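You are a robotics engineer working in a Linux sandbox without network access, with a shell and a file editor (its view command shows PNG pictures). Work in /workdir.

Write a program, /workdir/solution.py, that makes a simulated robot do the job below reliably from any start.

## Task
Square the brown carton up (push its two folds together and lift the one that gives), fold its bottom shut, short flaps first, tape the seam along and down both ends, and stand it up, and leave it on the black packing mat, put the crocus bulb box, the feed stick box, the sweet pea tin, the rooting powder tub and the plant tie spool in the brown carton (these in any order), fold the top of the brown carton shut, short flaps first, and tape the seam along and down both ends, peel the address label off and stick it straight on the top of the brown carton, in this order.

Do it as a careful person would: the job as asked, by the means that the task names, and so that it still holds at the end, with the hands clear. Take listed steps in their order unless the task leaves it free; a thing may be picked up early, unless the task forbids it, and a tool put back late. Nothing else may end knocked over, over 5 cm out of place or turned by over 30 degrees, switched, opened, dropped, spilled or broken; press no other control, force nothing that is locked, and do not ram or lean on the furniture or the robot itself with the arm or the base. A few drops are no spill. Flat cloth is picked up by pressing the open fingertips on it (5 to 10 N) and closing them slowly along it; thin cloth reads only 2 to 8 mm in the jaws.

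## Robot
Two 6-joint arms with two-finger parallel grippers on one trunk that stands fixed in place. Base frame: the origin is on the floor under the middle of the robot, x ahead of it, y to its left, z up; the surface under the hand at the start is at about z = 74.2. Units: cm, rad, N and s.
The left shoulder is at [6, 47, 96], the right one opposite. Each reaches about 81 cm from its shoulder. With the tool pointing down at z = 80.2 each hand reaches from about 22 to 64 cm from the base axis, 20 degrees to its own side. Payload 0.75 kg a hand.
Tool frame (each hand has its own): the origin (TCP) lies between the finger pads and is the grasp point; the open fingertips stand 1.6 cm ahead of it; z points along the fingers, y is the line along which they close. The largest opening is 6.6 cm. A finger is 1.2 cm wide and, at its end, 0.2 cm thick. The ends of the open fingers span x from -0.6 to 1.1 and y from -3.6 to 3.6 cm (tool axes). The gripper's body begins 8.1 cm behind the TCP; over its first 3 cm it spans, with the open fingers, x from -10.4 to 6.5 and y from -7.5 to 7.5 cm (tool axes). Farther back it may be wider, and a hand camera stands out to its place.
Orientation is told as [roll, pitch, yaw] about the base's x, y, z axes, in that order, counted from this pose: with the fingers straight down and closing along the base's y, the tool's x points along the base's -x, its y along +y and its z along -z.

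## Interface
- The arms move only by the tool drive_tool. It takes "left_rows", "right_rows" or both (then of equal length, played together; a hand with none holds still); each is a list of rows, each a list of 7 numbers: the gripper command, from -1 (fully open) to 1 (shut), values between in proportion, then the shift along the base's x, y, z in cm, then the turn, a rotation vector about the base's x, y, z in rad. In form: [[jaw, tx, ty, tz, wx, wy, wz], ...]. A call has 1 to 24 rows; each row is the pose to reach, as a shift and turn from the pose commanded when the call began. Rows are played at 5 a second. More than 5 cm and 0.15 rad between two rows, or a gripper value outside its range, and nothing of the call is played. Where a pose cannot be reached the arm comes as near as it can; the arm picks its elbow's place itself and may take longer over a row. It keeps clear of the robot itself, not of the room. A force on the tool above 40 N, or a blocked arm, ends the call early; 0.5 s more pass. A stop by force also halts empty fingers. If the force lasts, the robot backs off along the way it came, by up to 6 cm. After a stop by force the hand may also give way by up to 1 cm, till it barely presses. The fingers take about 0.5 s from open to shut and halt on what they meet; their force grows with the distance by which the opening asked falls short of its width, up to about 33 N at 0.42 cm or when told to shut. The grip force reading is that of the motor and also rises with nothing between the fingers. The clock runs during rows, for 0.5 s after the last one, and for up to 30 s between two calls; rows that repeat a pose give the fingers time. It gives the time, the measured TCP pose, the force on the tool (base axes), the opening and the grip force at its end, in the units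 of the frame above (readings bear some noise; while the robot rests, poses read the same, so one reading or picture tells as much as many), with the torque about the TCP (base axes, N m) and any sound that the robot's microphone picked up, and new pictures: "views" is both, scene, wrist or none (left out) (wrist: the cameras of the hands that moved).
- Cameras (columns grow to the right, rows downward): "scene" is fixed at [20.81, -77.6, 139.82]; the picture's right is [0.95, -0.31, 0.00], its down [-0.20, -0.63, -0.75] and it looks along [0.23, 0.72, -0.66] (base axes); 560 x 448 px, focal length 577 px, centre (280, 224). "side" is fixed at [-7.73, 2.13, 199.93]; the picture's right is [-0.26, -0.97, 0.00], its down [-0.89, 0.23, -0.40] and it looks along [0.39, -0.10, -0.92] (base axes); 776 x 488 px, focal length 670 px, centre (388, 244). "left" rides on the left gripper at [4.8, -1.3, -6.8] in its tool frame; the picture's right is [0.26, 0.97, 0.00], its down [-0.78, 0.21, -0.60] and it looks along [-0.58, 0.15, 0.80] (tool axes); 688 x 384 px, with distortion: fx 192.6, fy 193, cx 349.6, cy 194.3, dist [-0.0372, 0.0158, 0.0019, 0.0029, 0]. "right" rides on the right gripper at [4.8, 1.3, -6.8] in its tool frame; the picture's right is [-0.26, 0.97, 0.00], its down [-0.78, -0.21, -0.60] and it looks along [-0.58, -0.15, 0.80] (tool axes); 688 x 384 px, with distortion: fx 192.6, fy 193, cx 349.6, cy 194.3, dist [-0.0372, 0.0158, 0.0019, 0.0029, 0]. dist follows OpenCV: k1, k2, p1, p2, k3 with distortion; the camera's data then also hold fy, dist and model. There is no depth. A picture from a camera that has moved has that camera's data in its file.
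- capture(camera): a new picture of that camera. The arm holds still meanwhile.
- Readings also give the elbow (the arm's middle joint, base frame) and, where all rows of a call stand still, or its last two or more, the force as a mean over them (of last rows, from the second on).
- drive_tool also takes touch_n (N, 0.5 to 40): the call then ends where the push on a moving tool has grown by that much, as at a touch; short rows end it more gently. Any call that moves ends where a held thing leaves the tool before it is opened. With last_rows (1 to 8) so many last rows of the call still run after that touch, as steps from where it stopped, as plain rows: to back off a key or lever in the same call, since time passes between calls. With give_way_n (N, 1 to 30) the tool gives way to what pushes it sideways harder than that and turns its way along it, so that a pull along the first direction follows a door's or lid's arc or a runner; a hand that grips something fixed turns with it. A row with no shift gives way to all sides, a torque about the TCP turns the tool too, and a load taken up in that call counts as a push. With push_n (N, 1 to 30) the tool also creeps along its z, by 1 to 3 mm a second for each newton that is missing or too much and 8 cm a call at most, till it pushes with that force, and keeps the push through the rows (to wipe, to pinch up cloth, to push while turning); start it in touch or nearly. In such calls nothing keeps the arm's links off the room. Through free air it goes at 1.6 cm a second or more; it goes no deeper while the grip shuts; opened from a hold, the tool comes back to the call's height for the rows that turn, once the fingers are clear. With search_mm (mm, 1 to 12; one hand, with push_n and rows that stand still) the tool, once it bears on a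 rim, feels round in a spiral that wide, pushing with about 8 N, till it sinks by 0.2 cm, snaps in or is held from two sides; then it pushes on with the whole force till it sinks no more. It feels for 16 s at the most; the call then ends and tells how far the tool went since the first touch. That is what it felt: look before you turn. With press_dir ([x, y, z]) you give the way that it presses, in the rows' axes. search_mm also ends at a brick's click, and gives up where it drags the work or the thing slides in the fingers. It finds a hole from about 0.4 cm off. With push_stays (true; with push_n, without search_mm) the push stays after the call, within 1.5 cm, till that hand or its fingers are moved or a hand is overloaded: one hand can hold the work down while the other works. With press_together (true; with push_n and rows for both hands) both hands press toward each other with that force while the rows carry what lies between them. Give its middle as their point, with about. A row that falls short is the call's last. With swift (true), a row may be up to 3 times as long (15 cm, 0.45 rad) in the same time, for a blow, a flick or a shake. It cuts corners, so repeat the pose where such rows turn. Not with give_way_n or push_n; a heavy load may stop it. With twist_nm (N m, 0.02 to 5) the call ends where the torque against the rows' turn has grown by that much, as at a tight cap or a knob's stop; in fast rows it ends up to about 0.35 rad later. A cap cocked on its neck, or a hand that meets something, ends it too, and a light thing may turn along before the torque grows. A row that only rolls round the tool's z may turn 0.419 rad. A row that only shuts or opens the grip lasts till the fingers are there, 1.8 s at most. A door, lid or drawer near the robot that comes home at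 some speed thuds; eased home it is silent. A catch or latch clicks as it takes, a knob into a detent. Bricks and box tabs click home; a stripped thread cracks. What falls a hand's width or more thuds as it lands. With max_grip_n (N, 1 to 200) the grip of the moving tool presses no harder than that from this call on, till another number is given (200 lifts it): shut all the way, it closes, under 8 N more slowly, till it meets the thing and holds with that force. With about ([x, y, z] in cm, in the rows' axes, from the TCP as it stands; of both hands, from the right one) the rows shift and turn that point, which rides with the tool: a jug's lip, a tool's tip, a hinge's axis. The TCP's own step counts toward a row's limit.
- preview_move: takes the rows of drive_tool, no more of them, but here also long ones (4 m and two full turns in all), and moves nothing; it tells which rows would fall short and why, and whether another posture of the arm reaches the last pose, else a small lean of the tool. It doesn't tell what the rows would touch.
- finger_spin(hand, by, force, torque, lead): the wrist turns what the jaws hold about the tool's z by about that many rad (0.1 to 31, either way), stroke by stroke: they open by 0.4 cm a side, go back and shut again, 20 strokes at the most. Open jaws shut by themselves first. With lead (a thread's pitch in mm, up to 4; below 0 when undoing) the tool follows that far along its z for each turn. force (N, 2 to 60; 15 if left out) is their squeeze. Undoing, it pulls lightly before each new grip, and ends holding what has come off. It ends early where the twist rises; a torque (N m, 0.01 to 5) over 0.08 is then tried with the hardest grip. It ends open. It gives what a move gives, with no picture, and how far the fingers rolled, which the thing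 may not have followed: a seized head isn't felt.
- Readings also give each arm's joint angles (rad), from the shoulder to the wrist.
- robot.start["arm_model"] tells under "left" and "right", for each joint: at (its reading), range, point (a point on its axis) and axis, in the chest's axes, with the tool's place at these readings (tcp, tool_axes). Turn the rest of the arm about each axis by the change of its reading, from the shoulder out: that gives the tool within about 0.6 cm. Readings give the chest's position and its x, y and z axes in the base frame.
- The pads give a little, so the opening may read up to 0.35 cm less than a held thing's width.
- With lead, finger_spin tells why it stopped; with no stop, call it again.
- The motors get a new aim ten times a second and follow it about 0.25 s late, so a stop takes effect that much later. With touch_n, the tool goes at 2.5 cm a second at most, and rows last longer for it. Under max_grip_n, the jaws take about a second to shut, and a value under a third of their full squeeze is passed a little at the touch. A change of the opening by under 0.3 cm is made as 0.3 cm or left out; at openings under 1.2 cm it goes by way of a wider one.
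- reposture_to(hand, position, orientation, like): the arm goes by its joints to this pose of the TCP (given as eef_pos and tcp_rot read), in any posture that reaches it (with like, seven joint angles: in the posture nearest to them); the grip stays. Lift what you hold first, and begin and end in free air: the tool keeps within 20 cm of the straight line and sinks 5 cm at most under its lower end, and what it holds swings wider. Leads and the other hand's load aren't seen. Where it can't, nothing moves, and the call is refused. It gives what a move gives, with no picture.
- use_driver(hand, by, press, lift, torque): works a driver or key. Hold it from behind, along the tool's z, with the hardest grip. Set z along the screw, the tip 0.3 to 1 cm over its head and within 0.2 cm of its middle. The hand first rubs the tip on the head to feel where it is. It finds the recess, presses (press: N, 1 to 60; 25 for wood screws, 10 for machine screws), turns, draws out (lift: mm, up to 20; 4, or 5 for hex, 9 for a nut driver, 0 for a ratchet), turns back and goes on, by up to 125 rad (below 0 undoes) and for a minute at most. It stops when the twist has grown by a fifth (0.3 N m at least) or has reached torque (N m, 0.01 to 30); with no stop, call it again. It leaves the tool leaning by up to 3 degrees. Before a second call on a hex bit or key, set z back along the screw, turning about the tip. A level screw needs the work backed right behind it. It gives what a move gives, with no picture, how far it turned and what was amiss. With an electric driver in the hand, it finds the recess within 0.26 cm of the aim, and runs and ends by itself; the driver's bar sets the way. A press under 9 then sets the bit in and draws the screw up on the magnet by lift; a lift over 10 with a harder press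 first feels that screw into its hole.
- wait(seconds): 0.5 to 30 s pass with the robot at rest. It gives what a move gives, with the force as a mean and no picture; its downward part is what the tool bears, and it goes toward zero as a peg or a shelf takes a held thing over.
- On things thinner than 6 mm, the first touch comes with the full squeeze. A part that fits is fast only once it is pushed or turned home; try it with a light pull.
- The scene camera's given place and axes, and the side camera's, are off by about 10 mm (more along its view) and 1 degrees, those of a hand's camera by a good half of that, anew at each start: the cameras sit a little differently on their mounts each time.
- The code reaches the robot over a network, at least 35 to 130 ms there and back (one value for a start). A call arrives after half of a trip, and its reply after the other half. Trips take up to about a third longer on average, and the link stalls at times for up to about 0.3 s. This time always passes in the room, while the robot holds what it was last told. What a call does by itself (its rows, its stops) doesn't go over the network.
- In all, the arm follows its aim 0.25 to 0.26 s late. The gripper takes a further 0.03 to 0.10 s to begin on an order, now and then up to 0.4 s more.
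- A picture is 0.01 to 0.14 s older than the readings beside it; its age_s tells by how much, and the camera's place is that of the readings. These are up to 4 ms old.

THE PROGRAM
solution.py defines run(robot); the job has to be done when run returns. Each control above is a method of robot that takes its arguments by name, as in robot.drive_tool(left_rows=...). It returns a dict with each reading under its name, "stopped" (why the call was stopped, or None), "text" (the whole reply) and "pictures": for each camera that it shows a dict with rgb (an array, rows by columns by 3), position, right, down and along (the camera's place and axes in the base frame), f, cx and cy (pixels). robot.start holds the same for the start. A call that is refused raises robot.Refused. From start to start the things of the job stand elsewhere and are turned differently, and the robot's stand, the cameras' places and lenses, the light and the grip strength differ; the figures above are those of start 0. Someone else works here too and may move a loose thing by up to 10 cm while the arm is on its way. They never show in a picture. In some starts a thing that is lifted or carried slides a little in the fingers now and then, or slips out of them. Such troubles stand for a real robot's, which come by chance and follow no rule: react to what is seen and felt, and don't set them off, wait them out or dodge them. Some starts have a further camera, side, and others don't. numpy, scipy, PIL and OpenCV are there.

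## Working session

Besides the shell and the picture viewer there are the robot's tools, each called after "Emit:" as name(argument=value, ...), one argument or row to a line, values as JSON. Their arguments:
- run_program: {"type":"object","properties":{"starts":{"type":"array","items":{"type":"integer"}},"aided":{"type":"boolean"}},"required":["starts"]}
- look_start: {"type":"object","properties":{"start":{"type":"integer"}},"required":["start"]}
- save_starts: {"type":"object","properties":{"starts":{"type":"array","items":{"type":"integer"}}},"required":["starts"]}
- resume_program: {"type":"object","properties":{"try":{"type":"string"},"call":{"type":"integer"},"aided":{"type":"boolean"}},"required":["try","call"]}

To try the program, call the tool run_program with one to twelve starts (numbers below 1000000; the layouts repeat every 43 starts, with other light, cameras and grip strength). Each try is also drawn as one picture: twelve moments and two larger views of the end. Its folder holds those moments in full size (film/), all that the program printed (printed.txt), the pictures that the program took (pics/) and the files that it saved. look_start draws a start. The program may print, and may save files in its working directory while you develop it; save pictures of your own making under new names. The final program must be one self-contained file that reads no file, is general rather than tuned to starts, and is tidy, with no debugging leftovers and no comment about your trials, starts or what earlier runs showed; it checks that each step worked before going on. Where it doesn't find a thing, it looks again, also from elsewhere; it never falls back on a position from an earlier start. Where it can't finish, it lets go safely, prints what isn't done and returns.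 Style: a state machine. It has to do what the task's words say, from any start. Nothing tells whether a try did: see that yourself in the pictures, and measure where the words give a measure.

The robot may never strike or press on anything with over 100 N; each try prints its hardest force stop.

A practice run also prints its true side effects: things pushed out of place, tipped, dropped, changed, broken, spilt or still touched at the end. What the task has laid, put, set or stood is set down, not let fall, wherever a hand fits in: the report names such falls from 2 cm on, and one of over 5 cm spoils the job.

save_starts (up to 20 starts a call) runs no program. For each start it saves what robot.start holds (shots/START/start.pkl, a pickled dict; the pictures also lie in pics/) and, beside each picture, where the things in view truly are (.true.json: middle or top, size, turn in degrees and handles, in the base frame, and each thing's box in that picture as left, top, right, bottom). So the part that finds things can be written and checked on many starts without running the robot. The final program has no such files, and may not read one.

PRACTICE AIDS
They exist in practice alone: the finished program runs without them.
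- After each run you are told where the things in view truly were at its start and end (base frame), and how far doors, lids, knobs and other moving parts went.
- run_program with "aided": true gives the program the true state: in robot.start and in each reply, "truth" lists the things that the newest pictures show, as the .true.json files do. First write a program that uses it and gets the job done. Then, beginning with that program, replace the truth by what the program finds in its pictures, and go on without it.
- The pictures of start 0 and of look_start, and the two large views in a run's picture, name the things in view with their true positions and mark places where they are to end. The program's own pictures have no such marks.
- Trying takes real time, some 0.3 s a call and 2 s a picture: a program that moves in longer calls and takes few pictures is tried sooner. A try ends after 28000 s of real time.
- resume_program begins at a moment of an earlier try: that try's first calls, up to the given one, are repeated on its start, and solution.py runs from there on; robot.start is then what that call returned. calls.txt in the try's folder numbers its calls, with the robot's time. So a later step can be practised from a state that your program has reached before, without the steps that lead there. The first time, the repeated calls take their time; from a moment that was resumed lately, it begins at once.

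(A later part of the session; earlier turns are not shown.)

```bash
cd /workdir && cat src/40_cameras.py src/50_vision.py; cat mk; cat tools/ed.py
```

```text
# ---------------------------------------------------------------------------- cameras

TABLE_Z, MAT_Z = 74.0, 74.2
STAND = Solid((0, 0, 76), (41, 120, 12))
FINGER_HULL = np.array([[x, y, z] for xs, ys, z in (((-.75, .75), (-.1, .4), 1.75), ((-4.5, 2.9), (-.1, 4), -8.1))
                        for x in xs for y in ys])


class View:
    """A picture without distortion, the camera that took it, and the part that the robot hides."""

    def __init__(self, name, picture, arms):
        self.name = name
        self.matrix = np.array([[picture['f'], 0, picture['cx'] - 0.5],
                                [0, picture.get('fy', picture['f']), picture['cy'] - 0.5], [0, 0, 1]])
        distortion = np.array(picture.get('dist', np.zeros(5)), float)
        self.rgb = cv2.undistort(np.ascontiguousarray(picture['rgb']), self.matrix, distortion)
        self.size = self.rgb.shape[:2]
        self.inside = cv2.undistort(np.full(self.size, 255, np.uint8), self.matrix, distortion) == 255
        self.arms = {arm.side: (arm.true, arm.q, arm.width) for arm in arms}
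        self.place = self.axes = self.open = self.gains = self.colours = None

    def homogeneous(self, points):
        return (points - self.place) @ (self.axes @ self.matrix.T)

    def pixels(self, points):
        h = self.homogeneous(points)
        return h[..., :2] / np.maximum(h[..., 2:], 1e-3)

    def own_rays(self, pixels):
        rays = np.concatenate([pixels, np.ones(pixels.shape[:-1] + (1,))], -1) @ np.linalg.inv(self.matrix).T
        return rays / np.linalg.norm(rays, axis=-1, keepdims=True)

    def on_level(self, pixels, z):
        """Where the pixels' rays meet the height z; far away if they don't."""
        rays = self.own_rays(pixels) @ self.axes.T
        return self.place + rays * ((z - self.place[2]) / np.minimum(rays[..., 2:], -1e-3))

    def sample(self, image, points):
        """The image's values at those of the points that are in open view, and which these are."""
        u, v = self.pixels(points).round().astype(int).T
        seen = (u >= 0) & (v >= 0) & (u < self.size[1]) & (v < self.size[0]) & (self.homogeneous(points)[:, 2] > 1)
        seen[seen] = self.open[v[seen], u[seen]]
        return image[v[seen], u[seen]], seen

    def cover(self, mask, corners):
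        """Set the mask where the convex hull of the corners shows."""
        shares = np.linspace(0, 1, 12)[:, None, None, None]
        points = (corners[:, None] * shares + corners * (1 - shares)).reshape(-1, 3)
        points = points[self.homogeneous(points)[:, 2] > 0.4]
        if len(points):
            cv2.fillConvexPoly(mask, cv2.convexHull(self.pixels(points).round().astype(np.int32)), 1)

    def mask_robot(self):
        hidden = np.zeros(self.size, np.uint8)
        self.cover(hidden, STAND.corners())
        for side, (linkage, q, width) in self.arms.items():
            p, tool, _, (shoulder, _, elbow, wrist, _, _) = linkage.chain(q)
            for way in (1, -1):
                self.cover(hidden, p + ((FINGER_HULL + Y * width / 2) * [1, way, 1]) @ tool.T)
            if side != self.name:
                for x, y, z in (((-4, 4), 7.8, (-8, -12)), ((-10.8, 7), 3.8, (-7.5, -14)), ((3, 7), 3.8, (-6, -9))):
                    self.cover(hidden, p + np.array([[a, b, c] for a in x for b in (-y, y) for c in z]) @ tool.T)
                cube = np.vstack([np.eye(3), -np.eye(3), CUBE * 1.15])
                for a, b, radius in ((p - 15 * tool[:, 2], wrist, 4.6), (wrist, elbow, 5.2), (elbow, shoulder, 7)):
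                    self.cover(hidden, np.vstack([a + radius * cube, b + radius * cube]))
        self.open = self.inside & (cv2.dilate(hidden, np.ones((5, 5))) == 0)


class Eyes:
    """Takes pictures and knows where the cameras truly are."""

    def __init__(self, robot):
        self.robot = robot
        self.mounts = {}                # a hand's camera in tool axes, a fixed one in the base frame
        for name, picture in robot.link.start['pictures'].items():
            place = vec(*picture['position'])
            axes = frame(picture['along'], vec(*picture['right']))
            for arm in robot.arms:
                if arm.side == name:
                    place, axes = (place - arm.p) @ arm.tool, arm.tool.T @ axes
            self.mounts[name] = (place, axes)
        self.gains = {}                 # against each camera's colour cast

    def look(self, *names):
        views = [View(name, self.robot.call('capture', camera=name)['pictures'][name], self.robot.arms)
                 for name in names]
        return self.prepare(views)

    def prepare(self, views):
        for view in views:
            self.put(view)
            view.mask_robot()
            view.gains = self.gains.get(view.name)
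        return views

    def put(self, view):
        """Place the view's camera. Returns how it shifts and turns with its mount, joints and shoulder."""
        view.place, view.axes = place, axes = self.mounts[view.name]
        if view.name not in SIGN:
            return np.eye(6)
        linkage, q, _ = view.arms[view.name]
        p, tool = linkage.forward(q)
        view.place, view.axes = p + tool @ place, tool @ axes
        by_shoulder = np.eye(6)
        by_shoulder[:3, 3:] = np.cross(np.eye(3), view.place - linkage.shoulder).T
        return np.hstack([np.kron(np.eye(2), tool), linkage.jacobian(q, place), by_shoulder])

    def calibrate(self, views):
        """Adjust the arms' geometry and the camera mounts till the views agree on their common features.

        Returns for each camera how many of its features then agree.
        """
        view_of, point_of, rays = feature_tracks(views)
        spread = {name: np.repeat([0.5, 0.008, 0.04, 0.04, 0.4, 0.01] if name in SIGN else [1.2, 0.02], 3)
                  for name in self.mounts}
        ends = np.cumsum([len(values) for values in spread.values()])
        span = {name: slice(end - len(spread[name]), end) for name, end in zip(spread, ends)}
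        prior = 1 / np.concatenate(list(spread.values())) ** 2
        total, points = np.zeros(len(prior)), None
        for turn in range(24):
            links = np.zeros((len(views), 6, len(prior)))
            for link, view in zip(links, views):
                link[:, span[view.name]] = self.put(view)
            places = np.array([view.place for view in views])[view_of]
            seen = np.einsum('kij,kj->ki', np.array([view.axes for view in views])[view_of], rays)
            focal = np.array([view.matrix[0, 0] for view in views])[view_of]
            if points is None:
                points = triangulate(point_of, places, seen)
            change, points, errors = bundle_step(points, point_of, places, seen, focal, links[view_of],
                                                 prior, total, tolerance=max(0.6, 14 * 0.75 ** turn))
            total += change
            for name, (place, axes) in self.mounts.items():
                own = change[span[name]]
                self.mounts[name] = (place + own[:3], rotation(own[3:6]) @ axes)
            for arm in self.robot.arms:
                arm.correct(change[span[arm.side]][6:])
        self.prepare(views)
        self.gains = {name: colour_cast([view for view in views if view.name == name]) for name in self.mounts}
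        self.prepare(views)
        names = np.array([view.name for view in views])[view_of]
        return {name: int(((names == name) & (errors < 1.5)).sum()) for name in self.mounts}


def features(view):
    """Rays and descriptors of the picture's SIFT features."""
    grey = cv2.createCLAHE(2.0, (4, 4)).apply(cv2.cvtColor(view.rgb, cv2.COLOR_RGB2GRAY))
    mask = cv2.erode(view.open.astype(np.uint8), np.ones((7, 7)))
    keys, descriptors = cv2.SIFT_create(0, 4, 0.025, 12, 1.3, enable_precise_upscale=True).detectAndCompute(grey, mask)
    best = np.argsort([-key.response for key in keys])[:1600]
    descriptors = np.sqrt(descriptors[best] / descriptors[best].sum(1, keepdims=True))
    return view.own_rays(np.array([keys[k].pt for k in best])), descriptors


def matches(a, b, rays_a, descriptors_a, rays_b, descriptors_b):
    """Pairs of features that look alike and fit the geometry of the two views."""
    base = unit(b.place - a.place)
    seen_a, seen_b = (rays_a @ a.axes.T).astype(np.float32), (rays_b @ b.axes.T).astype(np.float32)
    normals = np.cross(base, seen_a).astype(np.float32)
    normals /= np.linalg.norm(normals, axis=1, keepdims=True)
    distance = 2 - 2 * descriptors_a @ descriptors_b.T
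    distance[(np.abs(normals @ seen_b.T) > 0.13) | ((seen_a @ base)[:, None] < seen_b @ base - 0.13)] = 4
    i, j = np.arange(len(distance)), distance.argmin(1)
    mutual, best = distance.argmin(0)[j] == i, distance[i, j]
    distance[i, j] = 4
    good = mutual & (best < 0.68 * distance.min(1)) & (best < 0.3)
    i, j = i[good], j[good]
    if len(i) < 12:
        return []
    _, fits = cv2.findEssentialMat(rays_a[i, :2] / rays_a[i, 2:], rays_b[j, :2] / rays_b[j, 2:], np.eye(3),
                                   cv2.RANSAC, 0.99, 0.006, 100)
    return [] if fits is None or fits.sum() < 10 else list(zip(i[fits[:, 0] > 0], j[fits[:, 0] > 0]))


def feature_tracks(views):
    """For each sighting of a feature that several views share: the view, the feature and the ray."""
    found, track_of = [features(view) for view in views], {}
    for a, first in enumerate(views):
        for b, second in enumerate(views[:a]):
            if norm(first.place - second.place) > 1:
                for i, j in matches(first, second, *found[a], *found[b]):
                    joined = track_of.get((a, i), {(a, i)}) | track_of.get((b, j), {(b, j)})
                    track_of.update(dict.fromkeys(joined, joined))
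    tracks = [sorted(track) for key, track in track_of.items()
              if key == min(track) and len({view for view, _ in track}) == len(track)]
    if not tracks:
        raise Failed('the pictures have nothing in common')
    sightings = [(view, k, found[view][0][i]) for k, track in enumerate(tracks) for view, i in track]
    return [np.array(column) for column in zip(*sightings)]


def sum_by(index, values):
    total = np.zeros((index.max() + 1,) + values.shape[1:])
    np.add.at(total, index, values)
    return total


def triangulate(point_of, places, rays):
    across = np.eye(3) - rays[:, :, None] * rays[:, None]
    return np.linalg.solve(sum_by(point_of, across + 5e-4 * np.eye(3)),
                           sum_by(point_of, across @ places[..., None] + 5e-4 * (places + 40 * rays)[..., None]))[..., 0]


def bundle_step(points, point_of, places, rays, focal, links, prior, total, tolerance):
    """One robust Gauss-Newton step of a bundle adjustment; points near the table are drawn onto it."""
    way = points[point_of] - places
    distance = np.linalg.norm(way, axis=1)
    way /= distance[:, None]
    misfit = (way - rays) * focal[:, None]
    errors = np.linalg.norm(misfit, axis=1)
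    root = 1 / np.hypot(tolerance, errors)
    by_point = (np.eye(3) - way[:, :, None] * way[:, None]) * (root * focal / distance)[:, None, None]
    by_turn = np.cross(np.eye(3), rays[:, None]) * (root * focal)[:, None, None]
    by_model = np.concatenate([-by_point, by_turn], 2) @ links
    misfit *= root[:, None]
    height = points[:, 2] - TABLE_Z
    on_table = 0.3 / ((0.3 * tolerance) ** 2 + height ** 2) * (np.abs(height) < tolerance)
    inverses = np.linalg.inv(sum_by(point_of, by_point @ by_point) + 2e-3 * np.eye(3)
                             + on_table[:, None, None] * np.outer(Z, Z))
    pull = sum_by(point_of, by_point @ misfit[..., None])[..., 0] + (on_table * height)[:, None] * Z
    coupling = sum_by(point_of, by_point @ by_model)
    reduced = (inverses @ coupling).reshape(-1, len(prior))
    by_model = by_model.reshape(-1, len(prior))
    change = -np.linalg.solve(by_model.T @ by_model - coupling.reshape(-1, len(prior)).T @ reduced + np.diag(prior),
                              by_model.T @ misfit.ravel() - reduced.T @ pull.ravel() + prior * total)
    return change, points - (inverses @ (pull + coupling @ change)[..., None])[..., 0], errors


# ---------------------------------------------------------------------------- vision

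COLOURS = {
    'table': [(123, 137, 110), (150, 166, 135), (100, 112, 92), (72, 84, 66), (168, 174, 148)],
    'twine': [(78, 117, 69), (50, 76, 40), (94, 145, 85), (130, 195, 115)],
    'dark': [(90, 94, 98), (60, 60, 62), (28, 28, 28), (138, 144, 152), (115, 114, 114), (70, 76, 90)],
    'pale': [(238, 242, 240), (212, 226, 238), (192, 190, 180), (160, 158, 150), (222, 220, 208)],
    'card': [(239, 209, 162), (207, 179, 139), (243, 236, 190), (220, 208, 171), (175, 142, 105),
             (140, 112, 80), (105, 83, 60), (205, 165, 118), (72, 56, 40), (255, 254, 210), (255, 254, 230)],
    'tape': [(205, 146, 65), (229, 168, 88), (164, 112, 50), (238, 187, 108), (120, 80, 34)],
    'yellow': [(130, 115, 48), (179, 159, 62), (235, 222, 105), (235, 234, 152), (210, 195, 85)],
    'red': [(200, 78, 71), (235, 95, 84), (220, 114, 110), (229, 143, 142), (150, 60, 52), (255, 160, 155),
            (255, 190, 185), (255, 212, 208)],
    'purple': [(143, 116, 185), (162, 126, 214), (99, 78, 133), (74, 56, 100), (197, 176, 226)],
    'blue': [(93, 134, 206), (59, 88, 141), (141, 174, 224), (50, 75, 118)],
}
LEVELS = 48


def colour_table():
    """For each of LEVELS^3 colours, how likely it is each of the named ones."""
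    def lab(rgb):
        return cv2.cvtColor(np.float32(rgb)[None] / 255, cv2.COLOR_RGB2Lab)[0] * np.float32([0.5, 1, 1])
    steps = (np.arange(LEVELS) + 0.5) * 256 / LEVELS
    grid = lab(np.stack(np.meshgrid(steps, steps, steps, indexing='ij'), -1).reshape(-1, 3))
    distances = np.array([np.linalg.norm(grid[:, None] - lab(samples), axis=2).min(1) for samples in COLOURS.values()])
    odds = np.exp((distances.min(0) - distances) / 1.5)
    return dict(zip(COLOURS, odds / odds.sum(0)))


LIKELY = colour_table()


def colour_cast(views):
    """Gains that give the table, the greenest large thing in one camera's views, its usual hue."""
    grid = np.stack(np.meshgrid(np.arange(28, 60.0), np.arange(-50, 45.0), [TABLE_Z]), -1).reshape(-1, 3)
    colours = np.vstack([view.sample(cv2.blur(view.rgb, (5, 5)), grid)[0] for view in views]) + 1.0
    colours = colours[(colours[:, 1] > 70) & (colours[:, 1] < 190)]
    if len(colours) < 50:
        return np.ones(3)
    green = np.log(colours) @ [-0.5, 1, -0.5]
    gains = COLOURS['table'][0] / np.median(colours[green > np.quantile(green, 0.6)], 0)
    return gains / gains[1]


def evidence(view, palette):
    """For each pixel how well it fits the palette {colour: -1 to 1}; colours not named count -1."""
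    if view.colours is None:
        rgb = cv2.GaussianBlur(view.rgb, (0, 0), 0.7)
        levels = np.minimum(rgb * np.where(np.maximum(rgb, rgb[..., 1:2]) < 250, view.gains, 1) * (LEVELS / 256), LEVELS - 1)
        view.colours = levels.astype(int) @ [LEVELS ** 2, LEVELS, 1]
    return sum(LIKELY[name] * palette.get(name, -1) for name in COLOURS)[view.colours]


class Silhouettes:
    """Sums one view's evidence over outlines, for many candidate poses at a time, in square cm."""

    def __init__(self, view, palette, ignore=()):
        self.view = view
        rays = view.own_rays(np.stack(np.meshgrid(*map(np.arange, view.size[::-1])), -1))
        world = rays @ view.axes.T
        before_wall = world[..., 0] * (view.place[2] - TABLE_Z) < -world[..., 2] * (BACK_WALL - view.place[0])
        hidden = np.zeros(view.size, np.uint8)
        for corners in ignore:
            view.cover(hidden, corners)
        weight = rays[..., 2] ** 3 / view.matrix[0, 0] ** 2 * (view.open & before_wall & (hidden == 0))
        self.sums = [np.pad(np.cumsum(image, 1), ((0, 0), (1, 1))) for image in (weight * evidence(view, palette), weight)]

    def __call__(self, faces, rows_wanted, layers=1):
        """faces: candidates x faces x 4 corners x 3. Gives the evidence and, if asked, the area in view."""
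        height, width = self.view.size
        corners = self.view.homogeneous(faces)
        top, bottom = 0, height
        if corners[..., 2].min() > 0.5:
            v = corners[..., 1] / corners[..., 2]
            top, bottom = int(np.clip(v.min(), 0, height)), int(np.clip(v.max() + 1, 0, height))
        stride = max(1, (bottom - top) // rows_wanted)
        rows = np.arange(top + stride // 2, bottom, stride)
        lines = np.cross(corners, np.roll(corners, -1, 2))
        lines *= np.sign((lines[:, :, :1] * corners[:, :, 2:3]).sum(-1, keepdims=True))
        a, b, c = np.moveaxis(lines, (3, 2), (0, 1))[:, :, :, None]
        a = np.where(np.abs(a) < 1e-6, 1e-6, a)
        cuts = np.float32(-b / a) * np.float32(rows)[:, None] + np.float32(0.5 - c / a)
        starts = np.where(a > 0, cuts, 0).max(0).clip(0, width)
        ends = np.sort(np.where(a < 0, cuts, width).min(0).clip(starts, width))
        starts = np.sort(starts)
        starts[..., 1:] = np.maximum(starts[..., 1:], ends[..., :-1])
        limits = np.stack([ends, starts])
        index = limits.astype(int)
        share, index = limits - index, index + rows[:, None] * (width + 2)
        scale = stride * ((faces.mean((1, 2)) - self.view.place) ** 2).sum(1)
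        totals = [(sums.take(index) * (1 - share) + sums.take(index + 1) * share).sum((2, 3)) for sums in self.sums[:layers]]
        return np.array([(total[0] - total[1]) * scale for total in totals])


BACK_WALL = 82.0


def fit(views, palettes, shapes, guess, spread, ignore=(), rounds=16):
    """Fit a model's outlines to the views by the cross-entropy method.

    shapes(candidates) gives the faces of each part of the model; palettes has the parts' colours.
    Returns the best candidate, by how much each part then stands out (0 to 1), and its area in view.
    """
    parts = [[Silhouettes(view, palette, ignore) for view in views] for palette in palettes]
    guess, spread, rng = vec(*guess), vec(*spread), np.random.default_rng(0)
    count = 16 + 8 * len(guess)
    weights = np.log(count // 4 + 0.5) - np.log(np.arange(count // 4) + 1)
    weights /= weights.sum()
    mean, scatter = np.zeros(len(guess)), np.eye(len(guess))
    for turn in range(rounds):
        noise = rng.normal(size=(count * (3 if turn == 0 else 1) // 2, len(guess))) @ np.linalg.cholesky(scatter).T
        tries = mean + np.vstack([noise, -noise])
        scores = sum(judge(faces, 30 + 8 * turn)[0] for judges, faces in zip(parts, shapes(guess + tries * spread))
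                     for judge in judges) - 0.15 * (tries ** 2).sum(1)
        steps = tries[np.argsort(-scores)[:len(weights)]] - mean
        mean, scatter = mean + weights @ steps, 0.3 * scatter + 0.7 * (steps.T * weights) @ steps
    best = guess + mean * spread
    contrasts, areas = [], []
    for judges, faces in zip(parts, shapes(best[None])):
        grown = np.concatenate([faces + 1.2 * azimuth(angle) for angle in range(0, 360, 60)], 1)
        inner, outer = (sum(judge(outline, 200, 2)[:, 0] for judge in judges) for outline in (faces, grown))
        contrasts.append((inner[0] / (inner[1] + 1) - (outer[0] - inner[0]) / (outer[1] - inner[1] + 1)) / 2)
        areas.append(inner[1])
    return best, np.array(contrasts), np.array(areas)


def likely_places(views, palettes, heights, size, box, taken, count):
    """The free places in box (x0, x1, y0, y1) round which, seen from above, most of the colours show."""
    xs, ys = np.arange(box[0], box[1], 0.5), np.arange(box[2], box[3], 0.5)
    score = 0
    for palette, z in zip(palettes, heights):
        grid = np.stack(np.meshgrid(xs, ys, [z], indexing='ij'), -1).reshape(-1, 3)
        total, seen = np.zeros(len(grid)), np.full(len(grid), 0.5)
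        for view in views:
            values, visible = view.sample(evidence(view, {max(palette, key=palette.get): 1}), grid)
            total[visible] += values + 1
            seen[visible] += 1
        for solid in taken:
            total[solid.distance(grid * [1, 1, 0] + (TABLE_Z + 0.6) * Z) < 0.5] = 0
        score = score + np.log(cv2.GaussianBlur((total / seen).reshape(len(xs), -1), (0, 0), size / 1.5) + 0.02)
    places = []
    for _ in range(count):
        i, j = np.unravel_index(score.argmax(), score.shape)
        places.append(vec(xs[i], ys[j]))
        score[np.hypot(xs[:, None] - xs[i], ys - ys[j]) < size] = -np.inf
    return places


def block(x, y, z):
    """The six faces of a box with the given ranges."""
    ring = ((0, 0), (0, 1), (1, 1), (1, 0))
    return np.array([[(x[k], y[i], z[j]) for i, j in ring] for k in (0, 1)]
                    + [[(x[i], y[k], z[j]) for i, j in ring] for k in (0, 1)]
                    + [[(x[i], y[j], z[k]) for i, j in ring] for k in (0, 1)], float)


def drum(radius, z, sides=8):
    """Faces that cover an upright cylinder with the range z."""
    rim = np.array([azimuth(360 * k / sides) for k in range(sides)]) * radius * (1 + 1.6 / sides ** 2)
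    half = sides // 2
    return np.array([rim[[k, k + 1, -k - 2, -k - 1]] + height * Z for k in range(half - 1) for height in z]
                    + [rim[[k, k + half, k + half, k]] + np.outer(np.repeat(z, 2), Z) for k in range(half)])


def posed(faces, poses):
    """Faces (one set, or one for each pose) turned and shifted by poses (x, y, yaw, ...)."""
    x, y, yaw = (poses[:, k, None, None] for k in range(3))
    u, v, w = np.moveaxis(faces, -1, 0)
    return np.stack([x + cos(yaw) * u - sin(yaw) * v, y + sin(yaw) * u + cos(yaw) * v, w + 0 * x], -1)


#!/usr/bin/env python3
# mk [-r RUN[,RUN] STATE[:k]|CALL] [NAME=value ...] [files...]
import sys,pickle,os,py_compile,glob
os.chdir('/workdir'); a=sys.argv[1:]; res={}
if a and a[0]=='-r':
    for run in sorted(r for p in a[1].split(',') for r in glob.glob('runs/%s*'%p)):
        if not os.path.exists(run+'/states.pkl'): continue
        S=pickle.load(open(run+'/states.pkl','rb')); name,_,k=a[2].partition(':')
        hits=[n for n,v in S.items() if v[0]==name or str(n)==name]
        if len(hits)>int(k or 0): n=hits[int(k or 0)]; res[S[n][1]]=S[n][2]; print(run[5:],n,end='; ')
    a=a[3:]
opt=dict(STOP=None,FIRST=None,SIDE=False,QUIET=False,DUMP=False,ARMS='lr',FLAPS='')
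for x in a:
    if '=' in x: k,v=x.split('=',1); opt[k]=int(v) if v.isdigit() else v
src=''.join(open(f).read() for f in sorted(glob.glob('src/*.py'))+[x for x in a if '=' not in x])
src+='\n'+''.join('%s=%r\n'%kv for kv in opt.items())+'RESUME=%r\n'%res+open('dev2/wrap.py').read()
open('solution.py','w').write(src); py_compile.compile('solution.py',doraise=True)
def edit(f):
    global s,fn
    fn='/workdir/'+f; s=open(fn).read()
def rep(a,b,count=1):
    global s
    assert s.count(a)==count,(s.count(a),a)
    s=s.replace(a,b); open(fn,'w').write(s)
def cut(a,b,new):
    "replace from a up to (not including) b"
    global s
    assert s.count(a)==1,(s.count(a),a)
    i=s.index(a); j=s.index(b,i+len(a)) if b else len(s)
    s=s[:i]+new+s[j:]; open(fn,'w').write(s)
```

```bash
cd /workdir && ls runs | grep ^104; ls runs/104_start27 | head -80 | tr '\n' ' '; grep '^==' runs/104_start27/log.txt; tail -1 runs/104_start27/log.txt; python3 - <<'E'
import pickle,numpy as np
t0,t1,T=pickle.load(open('runs/104_start27/times.pkl','rb'))
print(t1-t0,len(T),sum(t[3] for t in T))
big=[t for t in T if t[3]>15]
print(big)
E
```

```text
104_start0
104_start13
104_start2
104_start22
104_start27
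104_start30
104_start31
104_start37
104_start6
104_start8
calls.txt film film.png fit030_crocus.png fit046_plant.png fit056_plant.png fit063_rooting.png fit078_rooting.png fit096_carton.png fit128_carton.png fit132_carton.png fit163_carton.png fit189_carton.png fit205_carton.png fit217_carton.png fit229_carton.png fit241_carton.png fit245_tape.png fit299_carton.png fit311_carton.png fit321_carton.png fit334_carton.png fit337_feed.png fit354_carton.png fit357_feed.png fit374_crocus.png fit390_carton.png fit393_crocus.png fit410_sweet.png fit427_carton.png fit430_sweet.png fit447_rooting.png fit464_carton.png fit467_rooting.png fit484_plant.png fit502_carton.png fit505_plant.png fit524_carton.png fit536_carton.png fit548_carton.png fit560_carton.png fit564_tape.png fit617_carton.png fit624_carton.png fit628_label.png fit662_label.png fit673_label.png log.txt pics printed.txt solution.py states.pkl times.pkl == #0 t0 r0 survey
== #27 t26 r114 make_room
== #43 t71 r147 make_room
== #75 t114 r188 make_room
== #92 t138 r209 make_room
== #92 t138 r209 square_up
== #189 t272 r346 stand_on_top
== #201 t299 r375 fold_short_flaps
== #229 t353 r421 seal
== #295 t477 r503 turn_over
== #307 t507 r517 open_top
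== #321 t532 r534 swing_round
== #334 t554 r544 pack
== #350 t577 r553 pack
== #371 t614 r571 pack
== #386 t636 r580 pack
== #407 t673 r598 pack
== #423 t700 r608 pack
== #444 t735 r624 pack
== #460 t760 r634 pack
== #481 t796 r649 pack
== #498 t823 r660 pack
== #520 t860 r677 fold_short_flaps
== #548 t914 r706 seal
== #613 t1040 r810 slide_over
== #624 t1062 r826 put_label_on
== #658 t1124 r1967 press_label
end #674 t1158 real 2943
2942.9613740444183 674 2817.1
[(655, 'drive_tool', 1109.8, 34.3), (656, 'drive_tool', 1111.3, 482.1), (657, 'drive_tool', 1116.9, 215.4), (658, 'reposture_to', 1120.1, 375.2), (659, 'drive_tool', 1124.1, 275.8), (661, 'capture', 1128.2, 22.9), (663, 'drive_tool', 1128.2, 354.7), (664, 'drive_tool', 1133.1, 106.0), (665, 'drive_tool', 1135.7, 40.3), (666, 'drive_tool', 1138.3, 149.6)]
```

```bash
cd /workdir && python3 - <<'E'
import pickle,numpy as np
for r in ('27','31'):
    t0,t1,T=pickle.load(open('runs/104_start%s/times.pkl'%r,'rb'))
    i=[k for k,t in enumerate(T) if t[3]>15][0]
    print(r,[(a[0],a[1][:5],round(b[2]-a[2],1),a[3]) for a,b in zip(T[i-12:],T[i-11:]+[T[-1]])])
E
tail -32 runs/104_start27/log.txt | cut -c1-220
```

```text
27 [(643, 'drive', 4.1, 2.1), (644, 'drive', 1.4, 0.7), (645, 'captu', 0.0, 0.5), (646, 'captu', 0.0, 0.5), (647, 'drive', 3.3, 2.4), (648, 'captu', 0.0, 0.6), (649, 'drive', 1.6, 1.2), (650, 'drive', 1.4, 1.3), (651, 'drive', 1.3, 1.2), (652, 'drive', 2.4, 2.3), (653, 'drive', 1.2, 1.3), (654, 'captu', 0.0, 0.6), (655, 'drive', 1.5, 34.3), (656, 'drive', 5.6, 482.1), (657, 'drive', 3.2, 215.4), (658, 'repos', 4.0, 375.2), (659, 'drive', 4.1, 275.8), (660, 'captu', 0.0, 10.3), (661, 'captu', 0.0, 22.9), (662, 'captu', 0.0, 9.0), (663, 'drive', 4.9, 354.7), (664, 'drive', 2.6, 106.0), (665, 'drive', 2.6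, 40.3), (666, 'drive', 3.1, 149.6), (667, 'drive', 3.2, 1.1), (668, 'drive', 2.6, 1.0), (669, 'drive', 3.1, 1.1), (670, 'drive', 4.2, 1.3), (671, 'captu', 0.0, 0.4), (672, 'captu', 0.0, 0.4), (673, 'captu', 0.0, 0.4), (674, 'drive', 0.0, 1.0)]
31 [(605, 'drive', 0.8, 0.5), (606, 'drive', 0.8, 0.5), (607, 'captu', 0.0, 0.6), (608, 'captu', 0.0, 0.5), (609, 'drive', 3.1, 2.4), (610, 'captu', 0.0, 0.5), (611, 'drive', 1.4, 1.3), (612, 'drive', 1.4, 1.5), (613, 'drive', 1.1, 1.2), (614, 'drive', 2.4, 2.5), (615, 'drive', 1.2, 1.3), (616, 'captu', 0.0, 0.5), (617, 'drive', 1.2, 46.0), (618, 'drive', 5.4, 433.8), (619, 'drive', 3.4, 227.5), (620, 'repos', 4.6, 341.8), (621, 'drive', 4.0, 275.3), (622, 'captu', 0.0, 7.7), (623, 'captu', 0.0, 20.9), (624, 'captu', 0.0, 8.4), (625, 'drive', 4.4, 284.2), (626, 'drive', 2.6, 98.0), (627, 'drive', 2.5, 1.1), (628, 'drive', 3.2, 1.2), (629, 'drive', 3.2, 1.3), (630, 'drive', 2.6, 1.3), (631, 'drive', 2.9, 48.7), (632, 'drive', 4.1, 286.8), (633, 'captu', 0.0, 8.2), (634, 'captu', 0.0, 27.8), (635, 'captu', 0.0, 9.5), (636, 'drive', 0.0, 229.1)]
#578 [12.3 -0.3 -5.8] true [ 12.1  -0.4  -6.2 -11. ] F [  8   4 -11] w2.09 carton off [-1.  -0.3  1.3]
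#580 [12.1 -0.   0.2] true [ 12.1  -0.1  -0.1 -11. ] F [ 4 -1 -9] w2.09 carton off [-1.  -0.3  1.3]
#582 [ 3.2 -0.2  1.5] true [ 2.6 -0.3  1.2 -5.1] F [4 4 2] w2.06 carton off [-1.  -0.3  1.3]
#587 [-9.8 -0.   1.3] true [-9.5 -0.2  1.3 43.8] F [ 5 -4  6] w2.09 carton off [-1.  -0.3  1.3]
#591 [-13.3  -0.1  -0.9] true [-13.3  -0.4  -1.2  58.2] F [-3  1  0] w2.06 carton off [-1.  -0.3  1.3]
#593 [-12.5   0.   -4.2] true [-13.2  -0.6  -5.3  56.2] F [-1 -4  0] w2.14 carton off [-1.  -0.3  1.3]
#595 [-12.4  -0.3  -5.4] true [-13.2  -0.8  -6.5  51.6] F [-9  5 -9] w2.14 carton off [-1.  -0.3  1.3]
#597 [-12.2  -0.2  -5.8] true [-13.3  -0.7  -7.1  46. ] F [ -8   5 -10] w2.16 carton off [-1.  -0.3  1.3]
#599 [-12.1  -0.2  -5.9] true [-13.2  -0.8  -7.   42. ] F [-9  5 -7] w2.14 carton off [-1.  -0.3  1.3]
#601 [-12.7  -0.1  -6. ] true [-13.9  -0.8  -6.9  37.1] F [-10   4  -5] w2.16 carton off [-1.  -0.3  1.3]
  #602 heard snap
#603 [-18.   -0.1   4.3] true [-18.8  -0.    3.6  20.6] F [-1  0 -8] w2.09 carton off [-1.  -0.3  1.3]
== #613 t1040 r810 slide_over
#617 see carton [ 40.2 -12.6 -42.8   2.   90.   90.   90.   90. ] q1.8 moved 0.3 carton off [-0.7 -0.2  0.8]_[ 34.5 -17.9  79.4] y138 t90 btf90 bw87 ftf90 ltf93 lw92 rtf92 rw92
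#624 see carton [43.1 -5.8 15.1  2.5 90.  90.  90.  90. ] q1.8 moved 0.3 carton off [-0.6  0.2 -0.1]_[ 44.4 -13.2  79.4] y-165 t90 btf90 bw87 ftf90 ltf93 lw92 rtf92 rw92
== #624 t1062 r826 put_label_on
#628 see label [ 65.1 -28.1 -11.7] q1.7 moved 0.3 None
#638 pinched r [ 0.3 -0.   0.5] w0.00 
#642 peeled r [-0.   0.1 -0.2] w0.00 
#646 over r [-0.   0.   0.1] w0.00 
#648 laid r [-0.1 -0.  -0.1] w0.00 
#654 out r [ 0.  -0.1 -0.4] w1.30 
== #658 t1124 r1967 press_label
#662 see label [42.7 -5.9 15.3] q2.0 moved 0.4 None
#664 dab l [ 0.   0.1 -0.4] w3.19 
#665 dab l [0.1 0.1 0.1] w3.19 
#666 dab l [-0.  -0.1  0.2] w3.19 
#667 dab l [-0.1 -0.1  0.2] w3.19 
#668 dab l [0.2 0.2 0.3] w3.19 
#669 dab l [-0.2 -0.1  0.4] w3.19 
#673 see label [42.7 -5.7 14.9] q1.9 moved 0.2 None
end #674 t1158 real 2943
```

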